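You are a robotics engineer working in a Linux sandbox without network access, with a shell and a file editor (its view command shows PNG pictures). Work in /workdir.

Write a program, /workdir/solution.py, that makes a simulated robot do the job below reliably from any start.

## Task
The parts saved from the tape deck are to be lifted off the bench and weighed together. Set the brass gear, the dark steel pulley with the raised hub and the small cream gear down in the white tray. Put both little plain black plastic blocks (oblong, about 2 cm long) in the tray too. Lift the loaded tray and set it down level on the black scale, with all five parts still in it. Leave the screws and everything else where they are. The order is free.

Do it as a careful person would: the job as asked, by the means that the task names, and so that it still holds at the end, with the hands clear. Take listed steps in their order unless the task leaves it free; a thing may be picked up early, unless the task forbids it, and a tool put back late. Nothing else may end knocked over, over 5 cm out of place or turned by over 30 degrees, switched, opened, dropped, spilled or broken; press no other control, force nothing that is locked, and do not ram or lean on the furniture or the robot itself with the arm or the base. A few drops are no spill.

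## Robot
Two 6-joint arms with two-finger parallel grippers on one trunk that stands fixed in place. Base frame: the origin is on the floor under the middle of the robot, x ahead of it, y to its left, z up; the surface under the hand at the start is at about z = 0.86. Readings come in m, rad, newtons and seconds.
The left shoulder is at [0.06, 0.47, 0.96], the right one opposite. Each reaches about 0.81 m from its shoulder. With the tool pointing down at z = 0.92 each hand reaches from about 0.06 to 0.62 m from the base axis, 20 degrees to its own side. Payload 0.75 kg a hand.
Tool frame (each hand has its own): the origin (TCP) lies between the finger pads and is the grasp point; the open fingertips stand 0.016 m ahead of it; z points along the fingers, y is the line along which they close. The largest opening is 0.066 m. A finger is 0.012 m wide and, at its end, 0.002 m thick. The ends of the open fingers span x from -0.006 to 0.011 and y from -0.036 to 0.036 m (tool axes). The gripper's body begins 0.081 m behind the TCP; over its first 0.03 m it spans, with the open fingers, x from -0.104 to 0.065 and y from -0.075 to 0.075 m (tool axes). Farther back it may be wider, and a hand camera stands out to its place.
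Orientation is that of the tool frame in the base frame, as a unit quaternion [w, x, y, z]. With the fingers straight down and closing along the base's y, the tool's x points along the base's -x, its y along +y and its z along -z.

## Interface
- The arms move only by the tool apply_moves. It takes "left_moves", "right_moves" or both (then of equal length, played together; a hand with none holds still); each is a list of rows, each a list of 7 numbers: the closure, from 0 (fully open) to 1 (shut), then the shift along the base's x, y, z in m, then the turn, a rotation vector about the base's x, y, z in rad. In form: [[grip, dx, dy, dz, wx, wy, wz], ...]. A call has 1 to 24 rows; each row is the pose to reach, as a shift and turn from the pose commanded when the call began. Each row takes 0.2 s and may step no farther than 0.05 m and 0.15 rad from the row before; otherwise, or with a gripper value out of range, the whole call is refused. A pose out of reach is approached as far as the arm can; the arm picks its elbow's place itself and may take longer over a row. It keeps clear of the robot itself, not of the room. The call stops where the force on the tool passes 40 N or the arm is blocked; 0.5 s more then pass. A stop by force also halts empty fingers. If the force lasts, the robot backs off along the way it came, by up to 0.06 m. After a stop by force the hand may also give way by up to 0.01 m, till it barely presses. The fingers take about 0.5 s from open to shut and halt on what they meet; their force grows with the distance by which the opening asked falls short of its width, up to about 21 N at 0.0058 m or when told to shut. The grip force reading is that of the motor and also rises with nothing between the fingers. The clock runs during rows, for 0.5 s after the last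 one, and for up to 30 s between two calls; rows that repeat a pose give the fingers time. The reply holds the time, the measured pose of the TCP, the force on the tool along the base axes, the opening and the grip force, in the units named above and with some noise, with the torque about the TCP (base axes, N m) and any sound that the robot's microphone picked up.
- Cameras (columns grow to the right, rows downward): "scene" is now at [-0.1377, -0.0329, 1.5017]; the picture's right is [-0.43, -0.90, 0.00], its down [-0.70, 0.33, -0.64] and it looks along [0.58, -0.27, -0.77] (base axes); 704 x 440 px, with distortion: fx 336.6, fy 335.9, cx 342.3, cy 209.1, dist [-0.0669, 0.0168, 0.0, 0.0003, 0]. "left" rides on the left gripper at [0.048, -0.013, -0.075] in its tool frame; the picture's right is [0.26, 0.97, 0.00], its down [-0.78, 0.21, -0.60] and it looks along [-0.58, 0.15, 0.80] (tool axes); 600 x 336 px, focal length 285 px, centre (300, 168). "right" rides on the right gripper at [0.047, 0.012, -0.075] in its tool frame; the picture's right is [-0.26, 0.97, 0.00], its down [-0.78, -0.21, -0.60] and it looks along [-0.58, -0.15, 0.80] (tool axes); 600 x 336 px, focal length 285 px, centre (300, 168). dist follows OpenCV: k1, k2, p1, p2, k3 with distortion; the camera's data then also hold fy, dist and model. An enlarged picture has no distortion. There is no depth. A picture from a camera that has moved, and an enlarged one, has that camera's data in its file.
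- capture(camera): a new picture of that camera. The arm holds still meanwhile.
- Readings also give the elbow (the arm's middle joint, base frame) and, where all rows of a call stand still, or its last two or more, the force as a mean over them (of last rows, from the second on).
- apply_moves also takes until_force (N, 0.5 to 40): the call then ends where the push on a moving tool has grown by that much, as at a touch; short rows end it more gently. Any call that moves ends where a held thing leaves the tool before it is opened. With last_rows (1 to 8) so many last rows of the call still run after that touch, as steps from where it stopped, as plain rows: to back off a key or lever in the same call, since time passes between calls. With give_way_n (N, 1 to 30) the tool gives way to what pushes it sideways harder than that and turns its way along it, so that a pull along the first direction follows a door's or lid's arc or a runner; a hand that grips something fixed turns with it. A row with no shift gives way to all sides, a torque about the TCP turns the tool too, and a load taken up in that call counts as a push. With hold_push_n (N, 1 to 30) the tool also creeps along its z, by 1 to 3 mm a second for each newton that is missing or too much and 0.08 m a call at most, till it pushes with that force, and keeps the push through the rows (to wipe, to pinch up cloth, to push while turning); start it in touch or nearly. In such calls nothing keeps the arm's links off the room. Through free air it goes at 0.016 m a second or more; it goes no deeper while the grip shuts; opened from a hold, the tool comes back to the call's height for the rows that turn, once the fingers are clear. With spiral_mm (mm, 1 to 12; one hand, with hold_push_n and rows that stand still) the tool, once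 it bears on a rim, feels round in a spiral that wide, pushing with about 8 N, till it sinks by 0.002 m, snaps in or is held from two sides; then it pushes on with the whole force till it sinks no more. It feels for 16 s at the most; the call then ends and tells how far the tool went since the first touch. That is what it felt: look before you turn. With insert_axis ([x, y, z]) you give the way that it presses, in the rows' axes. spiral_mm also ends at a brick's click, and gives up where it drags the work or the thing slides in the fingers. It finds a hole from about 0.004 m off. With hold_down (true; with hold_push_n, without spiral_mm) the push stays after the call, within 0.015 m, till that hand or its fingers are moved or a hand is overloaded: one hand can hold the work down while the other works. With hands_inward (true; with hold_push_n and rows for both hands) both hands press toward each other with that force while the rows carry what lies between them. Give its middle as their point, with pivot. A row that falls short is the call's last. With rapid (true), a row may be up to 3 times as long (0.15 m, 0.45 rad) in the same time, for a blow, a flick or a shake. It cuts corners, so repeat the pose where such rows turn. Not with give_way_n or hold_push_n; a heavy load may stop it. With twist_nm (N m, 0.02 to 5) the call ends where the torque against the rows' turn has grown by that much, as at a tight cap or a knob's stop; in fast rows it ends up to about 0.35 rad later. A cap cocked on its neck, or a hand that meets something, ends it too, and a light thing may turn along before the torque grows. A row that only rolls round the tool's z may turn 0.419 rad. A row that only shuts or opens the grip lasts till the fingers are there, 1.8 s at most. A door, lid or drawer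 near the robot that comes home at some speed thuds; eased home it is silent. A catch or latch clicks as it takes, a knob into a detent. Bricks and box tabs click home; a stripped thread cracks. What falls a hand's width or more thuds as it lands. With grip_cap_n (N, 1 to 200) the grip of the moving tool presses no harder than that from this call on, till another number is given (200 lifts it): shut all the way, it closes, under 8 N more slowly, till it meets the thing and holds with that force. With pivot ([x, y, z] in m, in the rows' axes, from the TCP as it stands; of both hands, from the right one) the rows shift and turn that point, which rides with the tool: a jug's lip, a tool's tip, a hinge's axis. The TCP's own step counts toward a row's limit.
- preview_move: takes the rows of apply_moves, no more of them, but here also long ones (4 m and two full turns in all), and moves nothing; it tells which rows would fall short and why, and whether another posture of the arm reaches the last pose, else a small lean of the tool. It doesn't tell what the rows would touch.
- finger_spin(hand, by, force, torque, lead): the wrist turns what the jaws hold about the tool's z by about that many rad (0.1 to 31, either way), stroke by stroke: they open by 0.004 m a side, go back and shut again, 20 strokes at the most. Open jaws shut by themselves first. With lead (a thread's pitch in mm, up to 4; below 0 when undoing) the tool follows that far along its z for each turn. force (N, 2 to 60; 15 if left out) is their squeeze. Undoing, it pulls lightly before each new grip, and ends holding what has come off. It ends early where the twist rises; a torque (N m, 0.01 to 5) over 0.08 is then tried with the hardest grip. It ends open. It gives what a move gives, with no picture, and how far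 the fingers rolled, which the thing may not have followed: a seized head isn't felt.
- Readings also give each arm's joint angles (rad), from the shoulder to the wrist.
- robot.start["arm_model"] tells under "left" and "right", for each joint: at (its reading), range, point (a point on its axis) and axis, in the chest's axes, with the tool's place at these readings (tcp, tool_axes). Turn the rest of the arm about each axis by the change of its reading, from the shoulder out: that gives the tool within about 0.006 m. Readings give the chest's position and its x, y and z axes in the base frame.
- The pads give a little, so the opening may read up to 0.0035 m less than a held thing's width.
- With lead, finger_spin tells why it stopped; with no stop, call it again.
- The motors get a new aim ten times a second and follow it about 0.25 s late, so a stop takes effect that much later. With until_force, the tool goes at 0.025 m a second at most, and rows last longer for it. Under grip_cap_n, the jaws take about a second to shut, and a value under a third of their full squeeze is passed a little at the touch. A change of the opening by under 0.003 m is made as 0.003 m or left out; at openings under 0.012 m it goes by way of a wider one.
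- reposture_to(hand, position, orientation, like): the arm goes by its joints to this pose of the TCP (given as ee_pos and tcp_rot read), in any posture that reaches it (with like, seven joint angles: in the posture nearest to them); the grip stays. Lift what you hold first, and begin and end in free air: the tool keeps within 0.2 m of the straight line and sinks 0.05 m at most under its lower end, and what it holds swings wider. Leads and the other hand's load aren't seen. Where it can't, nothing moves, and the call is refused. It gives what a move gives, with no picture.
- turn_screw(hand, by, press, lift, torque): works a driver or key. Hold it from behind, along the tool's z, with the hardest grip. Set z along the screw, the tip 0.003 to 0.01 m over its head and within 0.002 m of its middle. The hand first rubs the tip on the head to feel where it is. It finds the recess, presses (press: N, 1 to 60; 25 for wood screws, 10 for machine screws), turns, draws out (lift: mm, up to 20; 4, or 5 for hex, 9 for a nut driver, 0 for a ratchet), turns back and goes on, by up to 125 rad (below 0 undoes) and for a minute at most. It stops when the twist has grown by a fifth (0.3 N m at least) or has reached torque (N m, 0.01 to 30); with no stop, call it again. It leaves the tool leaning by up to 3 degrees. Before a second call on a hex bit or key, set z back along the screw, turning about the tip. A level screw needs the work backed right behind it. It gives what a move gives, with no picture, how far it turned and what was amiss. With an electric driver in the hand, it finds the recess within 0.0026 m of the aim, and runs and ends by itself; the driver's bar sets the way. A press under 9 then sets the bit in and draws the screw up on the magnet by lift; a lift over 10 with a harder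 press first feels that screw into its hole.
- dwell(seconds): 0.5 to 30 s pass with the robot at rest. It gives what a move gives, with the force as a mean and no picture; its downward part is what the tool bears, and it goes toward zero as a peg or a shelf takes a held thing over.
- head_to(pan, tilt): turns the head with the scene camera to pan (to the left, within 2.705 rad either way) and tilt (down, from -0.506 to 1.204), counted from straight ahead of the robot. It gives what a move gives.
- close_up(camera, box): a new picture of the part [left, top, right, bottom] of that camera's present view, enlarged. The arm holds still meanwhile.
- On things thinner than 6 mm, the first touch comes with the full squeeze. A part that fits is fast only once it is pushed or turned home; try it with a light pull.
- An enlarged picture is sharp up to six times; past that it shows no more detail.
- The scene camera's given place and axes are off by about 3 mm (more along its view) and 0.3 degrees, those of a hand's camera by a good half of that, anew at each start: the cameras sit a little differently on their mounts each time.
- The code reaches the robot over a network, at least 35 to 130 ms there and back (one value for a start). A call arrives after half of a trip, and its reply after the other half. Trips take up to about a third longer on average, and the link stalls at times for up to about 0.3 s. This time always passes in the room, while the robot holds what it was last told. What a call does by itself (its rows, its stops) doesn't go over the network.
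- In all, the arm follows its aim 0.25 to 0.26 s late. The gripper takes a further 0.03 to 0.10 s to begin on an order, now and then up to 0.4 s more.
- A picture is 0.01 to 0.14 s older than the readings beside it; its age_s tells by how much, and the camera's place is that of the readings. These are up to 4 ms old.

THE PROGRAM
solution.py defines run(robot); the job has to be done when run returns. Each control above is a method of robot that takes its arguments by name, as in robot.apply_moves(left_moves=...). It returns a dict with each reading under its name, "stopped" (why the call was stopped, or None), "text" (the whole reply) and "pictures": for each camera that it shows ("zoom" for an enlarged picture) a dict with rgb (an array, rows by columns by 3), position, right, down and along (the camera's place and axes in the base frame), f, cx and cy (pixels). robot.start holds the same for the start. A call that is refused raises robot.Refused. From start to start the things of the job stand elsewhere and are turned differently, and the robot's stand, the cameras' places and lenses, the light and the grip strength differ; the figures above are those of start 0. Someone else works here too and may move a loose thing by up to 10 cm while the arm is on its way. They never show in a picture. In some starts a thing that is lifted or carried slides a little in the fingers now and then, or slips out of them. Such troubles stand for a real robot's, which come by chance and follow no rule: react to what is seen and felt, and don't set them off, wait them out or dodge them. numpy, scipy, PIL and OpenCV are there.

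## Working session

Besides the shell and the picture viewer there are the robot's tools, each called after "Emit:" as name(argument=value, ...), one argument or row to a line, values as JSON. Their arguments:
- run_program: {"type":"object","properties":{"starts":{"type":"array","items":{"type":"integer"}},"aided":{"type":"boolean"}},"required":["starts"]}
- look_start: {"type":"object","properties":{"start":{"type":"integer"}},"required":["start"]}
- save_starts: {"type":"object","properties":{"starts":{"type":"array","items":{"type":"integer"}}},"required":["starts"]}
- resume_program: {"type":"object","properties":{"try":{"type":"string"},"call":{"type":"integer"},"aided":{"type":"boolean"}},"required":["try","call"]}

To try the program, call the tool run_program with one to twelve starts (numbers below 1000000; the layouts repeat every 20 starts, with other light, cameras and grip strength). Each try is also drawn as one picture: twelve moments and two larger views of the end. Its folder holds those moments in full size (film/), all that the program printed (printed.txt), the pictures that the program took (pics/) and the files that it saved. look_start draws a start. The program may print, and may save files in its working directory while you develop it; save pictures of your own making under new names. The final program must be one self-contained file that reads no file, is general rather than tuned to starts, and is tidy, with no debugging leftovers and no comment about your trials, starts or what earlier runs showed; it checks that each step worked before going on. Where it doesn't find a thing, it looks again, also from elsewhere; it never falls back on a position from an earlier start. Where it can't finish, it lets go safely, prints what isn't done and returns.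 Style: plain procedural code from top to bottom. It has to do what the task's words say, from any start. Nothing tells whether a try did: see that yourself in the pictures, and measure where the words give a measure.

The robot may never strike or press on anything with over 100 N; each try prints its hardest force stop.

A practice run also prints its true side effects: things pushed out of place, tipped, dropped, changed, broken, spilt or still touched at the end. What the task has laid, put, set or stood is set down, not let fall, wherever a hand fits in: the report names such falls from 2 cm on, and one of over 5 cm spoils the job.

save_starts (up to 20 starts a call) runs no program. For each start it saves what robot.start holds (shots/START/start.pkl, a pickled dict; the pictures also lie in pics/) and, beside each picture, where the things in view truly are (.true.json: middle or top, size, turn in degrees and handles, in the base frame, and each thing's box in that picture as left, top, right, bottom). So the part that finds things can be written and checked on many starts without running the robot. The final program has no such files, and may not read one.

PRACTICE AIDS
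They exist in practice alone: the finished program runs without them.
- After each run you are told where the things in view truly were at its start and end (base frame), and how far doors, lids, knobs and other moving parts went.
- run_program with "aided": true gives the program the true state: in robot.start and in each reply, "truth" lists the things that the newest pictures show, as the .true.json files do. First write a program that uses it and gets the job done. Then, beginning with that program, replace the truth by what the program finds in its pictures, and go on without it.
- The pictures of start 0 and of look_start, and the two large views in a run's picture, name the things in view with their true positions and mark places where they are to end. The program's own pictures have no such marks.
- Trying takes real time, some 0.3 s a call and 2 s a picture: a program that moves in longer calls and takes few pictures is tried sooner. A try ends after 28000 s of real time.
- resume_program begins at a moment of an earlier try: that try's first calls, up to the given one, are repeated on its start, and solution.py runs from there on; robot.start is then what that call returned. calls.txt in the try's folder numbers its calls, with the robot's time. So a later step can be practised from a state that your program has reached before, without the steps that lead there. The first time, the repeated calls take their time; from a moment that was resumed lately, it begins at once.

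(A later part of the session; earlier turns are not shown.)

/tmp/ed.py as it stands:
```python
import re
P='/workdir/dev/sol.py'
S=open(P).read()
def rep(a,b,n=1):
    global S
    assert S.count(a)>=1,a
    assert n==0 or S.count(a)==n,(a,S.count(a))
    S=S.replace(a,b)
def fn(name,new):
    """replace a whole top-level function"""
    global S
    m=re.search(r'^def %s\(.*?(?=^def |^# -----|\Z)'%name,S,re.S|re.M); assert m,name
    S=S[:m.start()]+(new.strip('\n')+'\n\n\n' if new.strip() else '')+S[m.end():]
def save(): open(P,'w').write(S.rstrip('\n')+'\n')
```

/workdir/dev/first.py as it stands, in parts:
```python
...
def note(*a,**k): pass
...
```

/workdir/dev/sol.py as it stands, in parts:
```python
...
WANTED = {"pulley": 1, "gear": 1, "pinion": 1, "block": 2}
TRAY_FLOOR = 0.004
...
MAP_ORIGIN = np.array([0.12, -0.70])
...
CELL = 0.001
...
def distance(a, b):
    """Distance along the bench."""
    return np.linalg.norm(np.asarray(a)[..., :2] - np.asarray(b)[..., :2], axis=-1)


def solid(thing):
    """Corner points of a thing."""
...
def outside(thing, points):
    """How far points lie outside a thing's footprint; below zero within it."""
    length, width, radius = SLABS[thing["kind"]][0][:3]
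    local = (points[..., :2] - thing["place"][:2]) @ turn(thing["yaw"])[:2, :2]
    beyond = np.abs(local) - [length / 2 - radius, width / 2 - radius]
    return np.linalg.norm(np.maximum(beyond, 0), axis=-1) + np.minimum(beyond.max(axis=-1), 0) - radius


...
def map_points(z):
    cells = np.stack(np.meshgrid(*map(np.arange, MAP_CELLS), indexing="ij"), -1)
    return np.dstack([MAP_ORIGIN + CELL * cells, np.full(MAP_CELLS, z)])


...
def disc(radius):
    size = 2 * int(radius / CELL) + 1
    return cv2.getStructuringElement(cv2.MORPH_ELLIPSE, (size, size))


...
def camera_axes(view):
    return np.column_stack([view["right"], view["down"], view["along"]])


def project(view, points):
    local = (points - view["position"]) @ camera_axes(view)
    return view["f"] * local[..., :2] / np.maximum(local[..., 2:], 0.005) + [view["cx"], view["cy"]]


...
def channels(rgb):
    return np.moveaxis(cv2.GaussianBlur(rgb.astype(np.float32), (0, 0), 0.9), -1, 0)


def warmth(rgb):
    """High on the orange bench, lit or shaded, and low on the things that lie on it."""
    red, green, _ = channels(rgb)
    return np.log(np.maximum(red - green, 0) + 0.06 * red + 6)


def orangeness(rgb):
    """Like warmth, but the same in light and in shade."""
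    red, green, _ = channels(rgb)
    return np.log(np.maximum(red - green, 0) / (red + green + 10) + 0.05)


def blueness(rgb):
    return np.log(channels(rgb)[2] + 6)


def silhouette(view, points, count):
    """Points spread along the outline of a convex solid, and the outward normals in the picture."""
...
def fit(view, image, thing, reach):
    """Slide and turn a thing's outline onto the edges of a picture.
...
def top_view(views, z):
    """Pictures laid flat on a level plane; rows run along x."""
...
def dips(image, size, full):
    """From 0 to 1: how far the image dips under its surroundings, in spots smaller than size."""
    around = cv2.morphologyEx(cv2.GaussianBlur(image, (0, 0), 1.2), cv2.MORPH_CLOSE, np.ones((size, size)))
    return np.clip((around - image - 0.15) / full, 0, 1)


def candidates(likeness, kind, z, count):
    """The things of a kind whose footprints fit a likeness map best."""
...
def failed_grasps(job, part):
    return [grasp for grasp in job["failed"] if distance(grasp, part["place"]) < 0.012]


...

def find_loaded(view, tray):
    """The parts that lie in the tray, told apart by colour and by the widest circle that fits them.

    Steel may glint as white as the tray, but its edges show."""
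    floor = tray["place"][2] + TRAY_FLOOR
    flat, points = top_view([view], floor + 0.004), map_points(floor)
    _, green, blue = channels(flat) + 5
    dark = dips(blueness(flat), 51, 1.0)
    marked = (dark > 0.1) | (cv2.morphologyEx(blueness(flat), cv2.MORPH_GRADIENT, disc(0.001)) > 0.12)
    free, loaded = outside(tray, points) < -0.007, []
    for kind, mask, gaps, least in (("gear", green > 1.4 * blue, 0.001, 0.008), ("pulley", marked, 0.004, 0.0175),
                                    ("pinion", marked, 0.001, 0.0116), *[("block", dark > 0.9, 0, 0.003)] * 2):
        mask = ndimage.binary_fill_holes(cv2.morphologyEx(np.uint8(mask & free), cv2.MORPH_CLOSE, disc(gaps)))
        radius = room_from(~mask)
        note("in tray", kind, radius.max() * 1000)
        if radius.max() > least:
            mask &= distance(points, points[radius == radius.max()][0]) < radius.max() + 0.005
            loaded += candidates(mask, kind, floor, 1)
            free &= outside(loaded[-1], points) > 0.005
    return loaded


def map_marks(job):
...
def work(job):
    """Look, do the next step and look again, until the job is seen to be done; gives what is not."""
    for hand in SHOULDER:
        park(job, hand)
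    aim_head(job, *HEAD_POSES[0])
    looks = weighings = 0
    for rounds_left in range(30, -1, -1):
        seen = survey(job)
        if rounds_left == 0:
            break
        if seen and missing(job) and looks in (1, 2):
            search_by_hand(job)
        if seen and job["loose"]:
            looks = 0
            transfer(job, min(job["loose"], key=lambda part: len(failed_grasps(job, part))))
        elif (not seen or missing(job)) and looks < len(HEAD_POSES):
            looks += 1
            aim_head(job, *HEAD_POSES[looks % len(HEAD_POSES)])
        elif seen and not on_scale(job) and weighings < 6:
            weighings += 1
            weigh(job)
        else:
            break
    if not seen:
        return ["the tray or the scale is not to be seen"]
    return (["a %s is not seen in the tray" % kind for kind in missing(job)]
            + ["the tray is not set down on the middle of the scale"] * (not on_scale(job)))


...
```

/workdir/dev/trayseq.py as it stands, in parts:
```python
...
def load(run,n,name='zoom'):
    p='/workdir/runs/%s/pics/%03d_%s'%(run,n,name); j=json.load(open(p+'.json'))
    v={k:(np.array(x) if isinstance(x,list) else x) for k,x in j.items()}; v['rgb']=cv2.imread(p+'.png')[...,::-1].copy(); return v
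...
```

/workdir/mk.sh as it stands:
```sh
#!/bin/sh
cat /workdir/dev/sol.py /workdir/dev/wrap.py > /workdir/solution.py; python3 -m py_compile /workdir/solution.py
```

View /tmp/t.png

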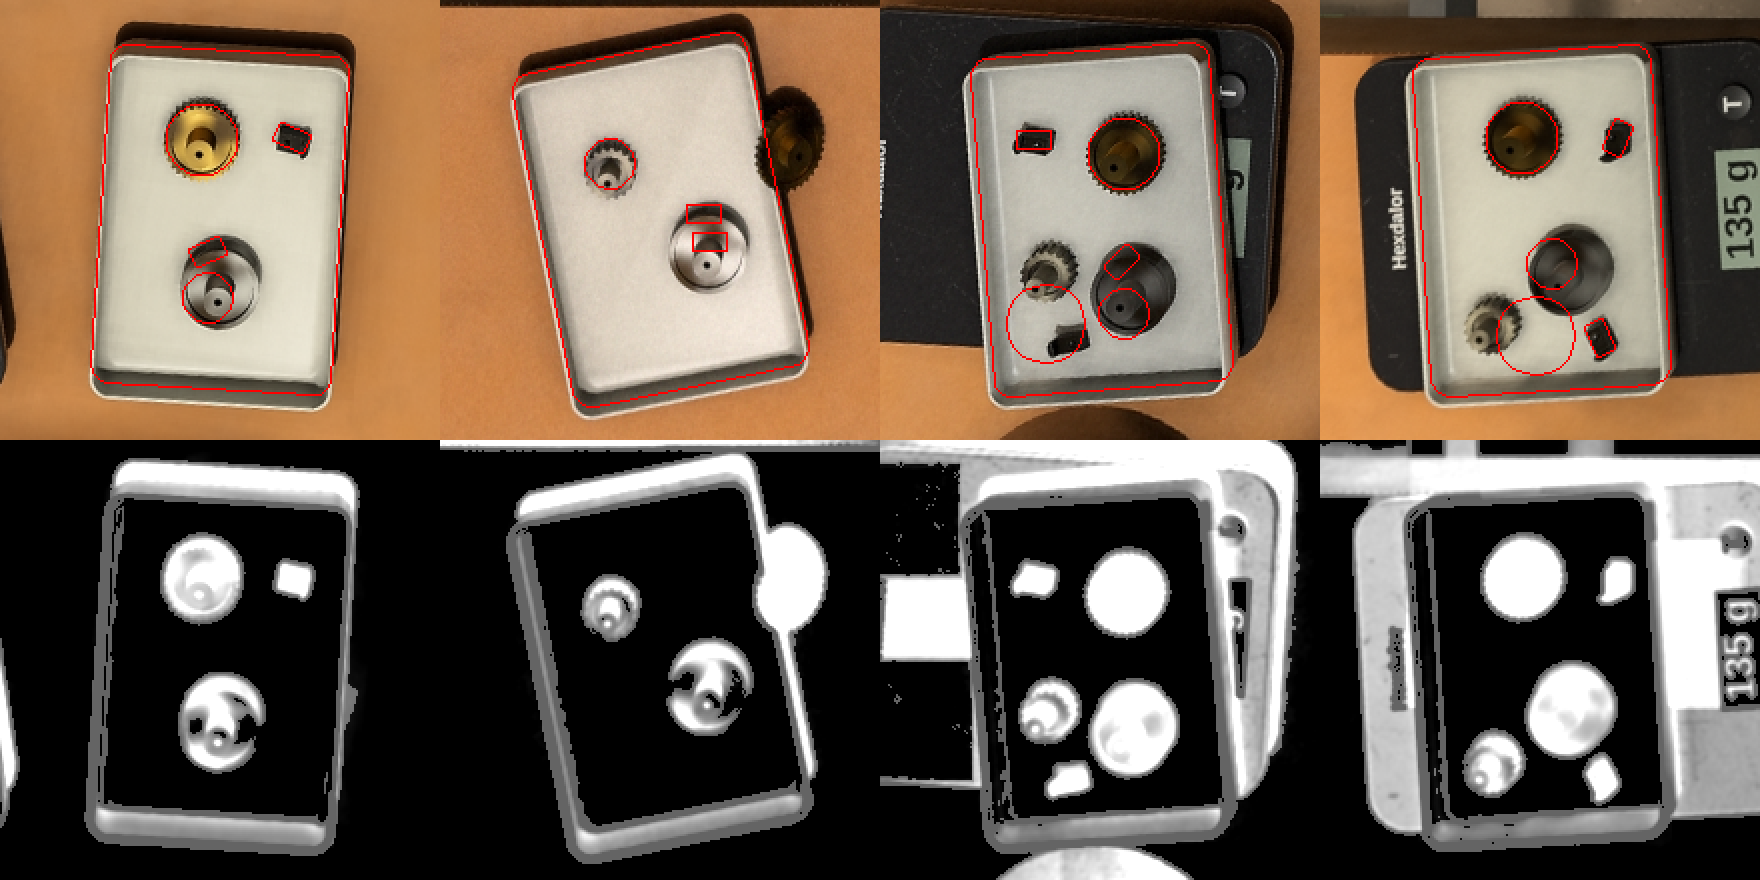

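```bash
cd /workdir; cat > dev/evb2.py <<'E'
import sys,os,pickle,numpy as np,cv2
cv2.setNumThreads(1)
from multiprocessing import Pool
g={'note':lambda *a,**k:None}; exec(open('/workdir/dev/sol.py').read(),g); globals().update(g)
GR=float(sys.argv[1]); DK=float(sys.argv[2])
def one(o):
    r,n,v,tray,true=o; view=dict(v,rgb=cv2.imdecode(v['rgb'],1))
    floor=tray['place'][2]+TRAY_FLOOR
    flat,points=top_view([view],floor+0.004),map_points(floor)
    _,green,blue=channels(flat)+5
    dark=dips(blueness(flat),51,1.0)
    marked=(dark>DK)|(cv2.morphologyEx(blueness(flat),cv2.MORPH_GRADIENT,disc(0.001))>GR)
    free=outside(tray,points)<-0.007; out=[]; left=list(true)
    for kind in ('gear','pulley','pinion','block','block'):
        mask=(green>1.4*blue if kind=='gear' else marked)&free
        p=candidates(mask,kind,floor,1)[0]; off=outside(p,points)
        f=(p['like'],mask[off<0].mean(),mask[(off<0)&(off>-0.003)].mean(),(dark*free)[off<0].mean())
        out.append((kind,kind in left,f,p))
        if kind in left: left.remove(kind); free&=off>0.005
    return r[-3:],n,out
D=pickle.load(open('/workdir/dev/trays3.pkl','rb'))
with Pool(2) as P: R=P.map(one,D)
pickle.dump(R,open('/tmp/evb.pkl','wb'))
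for kind in WANTED:
  for i,name in enumerate(('like','in','rim','dark')):
    pos=sorted((round(float(f[i]),2),r,n) for r,n,o in R for k,t,f,p in o if k==kind and t); neg=sorted((round(float(f[i]),2),r,n) for r,n,o in R for k,t,f,p in o if k==kind and not t)
    print(kind,name,'pos',*['%s:%s:%s'%p for p in pos[:4]],'| neg',*['%s:%s:%s'%p for p in neg[-4:]])
E
time python3 dev/evb2.py 0.12 0.1
```

```text
pulley like pos 0.48:410:105 0.49:210:67 0.49:210:118 0.49:410:65 | neg 0.7:416:165 0.7:416:204 0.7:416:430 0.72:416:503
pulley in pos 0.62:307:228 0.63:307:161 0.63:307:178 0.63:407:260 | neg 0.7:416:165 0.7:416:204 0.7:416:430 0.72:416:503
pulley rim pos 0.03:307:293 0.06:202:269 0.06:212:186 0.07:219:292 | neg 0.25:416:503 0.29:416:122 0.29:416:204 0.34:416:458
pulley dark pos 0.26:202:269 0.28:210:213 0.28:306:169 0.28:306:230 | neg 0.37:416:399 0.37:416:458 0.38:416:430 0.42:416:503
gear like pos 0.93:413:371 0.94:306:122 0.94:306:169 0.94:306:275 | neg 0.09:414:94 0.1:304:79 0.11:402:407 0.14:300:63
gear in pos 0.94:306:122 0.94:306:169 0.94:306:275 0.95:306:230 | neg 0.1:304:79 0.1:412:447 0.11:402:407 0.14:300:63
gear rim pos 0.86:509:325 0.89:306:275 0.9:305:215 0.9:306:230 | neg 0.16:214:80 0.17:304:79 0.17:412:447 0.2:300:63
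gear dark pos 0.44:306:122 0.45:306:169 0.47:306:230 0.47:306:275 | neg 0.67:508:97 0.72:308:65 0.81:412:447 0.92:402:407
pinion like pos 0.43:313:157 0.48:307:161 0.48:307:178 0.48:407:164 | neg 0.75:319:316 0.75:319:433 0.76:319:461 0.77:319:531
pinion in pos 0.62:210:213 0.62:509:224 0.62:509:325 0.63:509:275 | neg 0.75:319:316 0.75:319:433 0.76:319:461 0.77:319:531
pinion rim pos 0.24:212:232 0.29:212:285 0.3:507:261 0.31:307:238 | neg 0.41:319:461 0.41:319:489 0.42:319:216 0.44:319:531
pinion dark pos 0.28:502:279 0.32:507:192 0.34:509:165 0.36:210:213 | neg 0.46:319:433 0.47:319:461 0.47:319:489 0.49:319:531
block like pos 0.45:202:310 0.45:307:337 0.46:219:390 0.46:300:307 | neg 0.83:210:67 0.83:210:67 0.83:507:192 0.83:507:192
block in pos 0.49:211:303 0.49:500:370 0.49:505:339 0.5:405:297 | neg 1.0:407:164 1.0:407:164 1.0:507:192 1.0:507:192
block rim pos 0.37:500:370 0.38:505:339 0.41:211:303 0.45:304:312 | neg 1.0:407:164 1.0:407:164 1.0:507:192 1.0:507:192
block dark pos 0.03:405:297 0.08:407:297 0.22:505:339 0.23:500:370 | neg 0.76:218:364 0.76:416:165 0.79:218:392 0.83:218:333
real	3m29.957s
user	6m38.822s
sys	0m10.208s
```

```bash
cd /workdir; cat > dev/evb1.py <<'E'
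import pickle,numpy as np,cv2
cv2.setNumThreads(1)
from multiprocessing import Pool
g={'note':lambda *a,**k:None}; exec(open('/workdir/dev/sol.py').read(),g); globals().update(g)
def one(o):
    r,n,v,tray,true=o; view=dict(v,rgb=cv2.imdecode(v['rgb'],1))
    floor=tray['place'][2]+TRAY_FLOOR
    flat,points=top_view([view],floor+0.004),map_points(floor)
    i,j=np.int32((tray['place'][:2]-MAP_ORIGIN)/CELL); sl=np.s_[max(i-140,0):i+140,max(j-140,0):j+140]
    return r[-3:],n,true,flat[sl].copy(),np.float16(outside(tray,points[sl]))
with Pool(2) as P: R=P.map(one,pickle.load(open('/workdir/dev/trays3.pkl','rb')))
pickle.dump(R,open('/workdir/dev/trays4.pkl','wb'))
E
python3 dev/evb1.py; cat > dev/evb2.py <<'E'
import sys,os,pickle,numpy as np,cv2
cv2.setNumThreads(1)
from multiprocessing import Pool
g={'note':lambda *a,**k:None}; exec(open('/workdir/dev/sol.py').read(),g); globals().update(g)
def kern(R,pw):
    r=np.hypot(*np.mgrid[-23:24,-23:24]); w=(r<=R)*(r+1)**pw; return w/w.sum()
def one(a):
    (r,n,true,flat,off),(GR,DK,pw,grow,rb)=a
    _,green,blue=channels(flat)+5
    dark=dips(blueness(flat),51,1.0)
    marked=(dark>DK)|(cv2.morphologyEx(blueness(flat),cv2.MORPH_GRADIENT,disc(0.001))>GR)
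    free=off<-0.007; out=[]; left=list(true); I,J=np.indices(off.shape)
    for kind,R in (('gear',18),('pulley',19.5),('pinion',12.5),('block',rb),('block',rb)):
        mask=np.float32(green>1.4*blue if kind=='gear' else marked)
        if kind=='block': mask=np.minimum(dark*2,1)
        c=cv2.filter2D(mask*free,-1,kern(R+grow,pw*(kind!='block'))); i,j=np.unravel_index(c.argmax(),c.shape)
        if kind in left: free&=np.hypot(I-i,J-j)>(R+6 if kind!='block' else 13)
        out.append((kind,kind in left,c.max(),(i,j)))
        if kind in left: left.remove(kind)
    return r,n,out
D=pickle.load(open('/workdir/dev/trays4.pkl','rb'))
for par in eval(sys.argv[1]):
    with Pool(2) as P: R=P.map(one,[(d,par) for d in D])
    pickle.dump(R,open('/tmp/evb.pkl','wb')); print(par)
    for kind in WANTED:
        pos=sorted((round(float(f),2),r,n) for r,n,o in R for k,t,f,p in o if k==kind and t); neg=sorted((round(float(f),2),r,n) for r,n,o in R for k,t,f,p in o if k==kind and not t)
        print('  ',kind,'pos',*['%s:%s:%s'%p for p in pos[:4]],'| neg',*['%s:%s:%s'%p for p in neg[-4:]])
E
time python3 dev/evb2.py '[(0.12,0.1,1,1,6),(0.08,0.03,1,1,6),(0.08,0.03,3,1,7),(0.06,0.0,2,1.5,5)]'
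```

```text
(0.12, 0.1, 1, 1, 6)
   pulley pos 0.73:210:67 0.73:410:241 0.73:410:290 0.73:410:323 | neg 0.56:416:165 0.56:416:204 0.56:416:430 0.58:416:503
   gear pos 0.84:509:325 0.85:305:111 0.85:305:215 0.85:305:265 | neg 0.11:304:79 0.11:402:407 0.11:412:447 0.15:300:63
   pinion pos 0.54:210:169 0.54:210:213 0.54:210:257 0.86:413:371 | neg 0.54:319:433 0.54:319:489 0.55:319:461 0.56:319:531
   block pos 0.23:503:365 0.49:412:343 0.5:412:281 0.55:412:402 | neg 0.33:219:390 0.58:210:169 0.58:210:169 0.58:210:213
(0.08, 0.03, 1, 1, 6)
   pulley pos 0.79:507:77 0.79:507:261 0.8:210:67 0.8:507:131 | neg 0.59:416:122 0.59:416:165 0.59:416:430 0.61:416:503
   gear pos 0.84:509:325 0.85:305:111 0.85:305:215 0.85:305:265 | neg 0.11:304:79 0.11:402:407 0.11:412:447 0.15:300:63
   pinion pos 0.56:210:169 0.6:210:213 0.6:210:257 0.85:318:330 | neg 0.58:319:423 0.59:319:433 0.6:319:461 0.61:319:531
   block pos 0.23:503:365 0.62:402:296 0.63:503:412 0.64:402:362 | neg 0.42:413:266 0.48:210:213 0.58:210:169 0.58:210:169
(0.08, 0.03, 3, 1, 7)
   pulley pos 0.85:210:67 0.85:210:118 0.85:507:77 0.85:507:131 | neg 0.49:416:373 0.49:416:430 0.49:416:458 0.51:416:503
   gear pos 0.76:509:325 0.77:305:111 0.77:305:215 0.78:305:157 | neg 0.13:304:79 0.13:402:407 0.13:412:447 0.17:300:63
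   pinion pos 0.71:210:213 0.71:210:257 0.72:210:169 0.81:318:330 | neg 0.48:319:433 0.48:319:489 0.49:319:461 0.5:319:531
   block pos 0.2:503:365 0.53:503:412 0.56:402:296 0.57:402:362 | neg 0.29:218:437 0.34:413:223 0.34:413:223 0.35:413:266
(0.06, 0.0, 2, 1.5, 5)
   pulley pos 0.86:507:131 0.87:507:77 0.87:507:192 0.87:507:261 | neg 0.53:416:165 0.53:416:204 0.54:416:430 0.55:416:503
   gear pos 0.72:305:111 0.72:305:215 0.72:509:325 0.73:305:157 | neg 0.11:402:407 0.12:304:79 0.12:412:447 0.15:300:63
   pinion pos 0.71:210:213 0.71:210:257 0.75:210:169 0.84:318:330 | neg 0.51:319:489 0.52:319:433 0.53:319:461 0.54:319:531
   block pos 0.24:503:365 0.63:402:296 0.65:402:362 0.67:503:412 | neg 0.34:413:223 0.34:413:223 0.35:219:390 0.43:413:266
real	0m26.395s
user	0m50.556s
sys	0m0.942s
```

```bash
cd /workdir; cat > /tmp/e1.py <<'E'
exec(open('/tmp/ed.py').read())
fn('find_loaded','''
def find_loaded(view, tray):
    """The parts that lie in the tray, told apart by colour and by the size of the disc that they fill.

    Steel may glint as white as the tray, but its edges show, so a wheel's rim counts most."""
    floor = tray["place"][2] + TRAY_FLOOR
    flat, points = top_view([view], floor + 0.004), map_points(floor)
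    _, green, blue = channels(flat) + 5
    dark = dips(blueness(flat), 51, 0.5)
    marked = (dark > 0.06) | (cv2.morphologyEx(blueness(flat), cv2.MORPH_GRADIENT, disc(0.001)) > 0.08)
    radii = CELL * np.hypot(*np.mgrid[-21:22, -21:22])
    free, loaded = outside(tray, points) < -0.007, []
    for kind, signs, radius, least in (("gear", green > 1.4 * blue, 0.019, 0.45), ("pulley", marked, 0.0205, 0.72),
                                       ("pinion", marked, 0.0135, 0.62), *[("block", dark, 0.008, 0.45)] * 2):
        weights = (radii <= radius) * (1.0 if kind == "block" else (radii + CELL) ** 3)
        filled = cv2.filter2D(np.float32(signs * free), -1, weights / weights.sum())
        note("in tray", kind, filled.max())
        if filled.max() > least:
            loaded.append({"kind": kind, "place": points[filled == filled.max()][0], "yaw": 0.0})
            free &= distance(points, loaded[-1]["place"]) > radius + 0.005
    return loaded
''')
rep('key=lambda part: len(failed_grasps(job, part))))','key=lambda part: len(failed_grasps(job, part)) // 2))')
save()
E
python3 /tmp/e1.py; cat > dev/evb3.py <<'E'
import pickle,numpy as np,cv2,sys
cv2.setNumThreads(1)
from multiprocessing import Pool
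sc=[]
g={'note':lambda t,*a,**k:sc.append(a)}; exec(open('/workdir/dev/sol.py').read(),g); globals().update({k:v for k,v in g.items() if k!='note'})
def one(o):
    r,n,v,tray,true=o; sc.clear(); L=find_loaded(dict(v,rgb=cv2.imdecode(v['rgb'],1)),tray)
    return r[-3:],n,true,sorted(p['kind'] for p in L),list(sc)
with Pool(2) as P: R=P.map(one,pickle.load(open(sys.argv[1],'rb')))
pos={};neg={}
for r,n,true,got,s in R:
    left=list(true)
    if got!=true: print(r,n,true,got); continue
    for k,v in s:
        (pos if k in left else neg).setdefault(k,[]).append(round(float(v),2))
        if k in left: left.remove(k)
for k in pos: print(k,sorted(pos[k])[:4],sorted(neg[k])[-4:])
E
python3 dev/evb3.py dev/trays3.pkl
cat > /tmp/z.py <<'E'
import sys; sys.path.insert(0,'/workdir/dev')
from trayseq import *
ims=[]
for n,uv in ((46,(315,78)),(59,(309,118))):
    v=load('020_start503',n,'left'); img=warmth(v['rgb'])+orangeness(v['rgb'])
    ray=camera_axes(v)@np.array([(uv[0]-v['cx'])/v['f'],(uv[1]-v['cy'])/v['f'],1]); best=None
    for z in (0.852,0.856,0.86,0.864,0.868):
        p=v['position']+ray*(z+0.005-v['position'][2])/ray[2]; p[2]=z
        t=fit(v,img,dict(kind='pulley',place=p,yaw=0.),0.009); print(n,z,round(t['edge'],2),t['share'],t['place'].round(3))
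        if best is None or t['edge']>best['edge']: best=t
    im=v['rgb'][...,::-1].copy(); g2=cv2.cvtColor(np.uint8(np.clip((img+1)/5,0,1)*255),cv2.COLOR_GRAY2BGR)
    for x in (im,g2):
        for q in project(v,silhouette(v,solid(best),40)[0]): cv2.circle(x,tuple(np.int32(q)),1,(0,255,0),-1)
    ims.append(np.hstack([im,g2]))
cv2.imwrite('/tmp/t.png',np.vstack(ims))
E
python3 /tmp/z.py
```

```text
503 365 ['block', 'block', 'gear', 'pinion', 'pulley'] ['block', 'gear', 'pinion', 'pulley']
pulley [0.85, 0.85, 0.85, 0.85] [0.49, 0.49, 0.49, 0.51]
gear [0.76, 0.77, 0.77, 0.78] [0.13, 0.13, 0.13, 0.17]
pinion [0.71, 0.71, 0.72, 0.81] [0.48, 0.48, 0.49, 0.5]
block [0.53, 0.56, 0.57, 0.61] [0.29, 0.34, 0.34, 0.35]
46 0.852 0.72 0.953125 [0.372 0.156 0.852]
46 0.856 0.86 1.0 [0.37  0.156 0.856]
46 0.86 0.88 1.0 [0.369 0.156 0.86 ]
46 0.864 0.78 0.96875 [0.367 0.156 0.864]
46 0.868 0.53 0.53125 [0.364 0.155 0.868]
59 0.852 0.56 0.703125 [0.373 0.16  0.852]
59 0.856 0.78 0.921875 [0.372 0.157 0.856]
59 0.86 0.84 0.984375 [0.37  0.157 0.86 ]
59 0.864 0.58 0.765625 [0.367 0.156 0.864]
59 0.868 0.4 0.40625 [0.363 0.154 0.868]
```

```bash
cd /workdir; ./mk.sh
```

```text
(no output)
```

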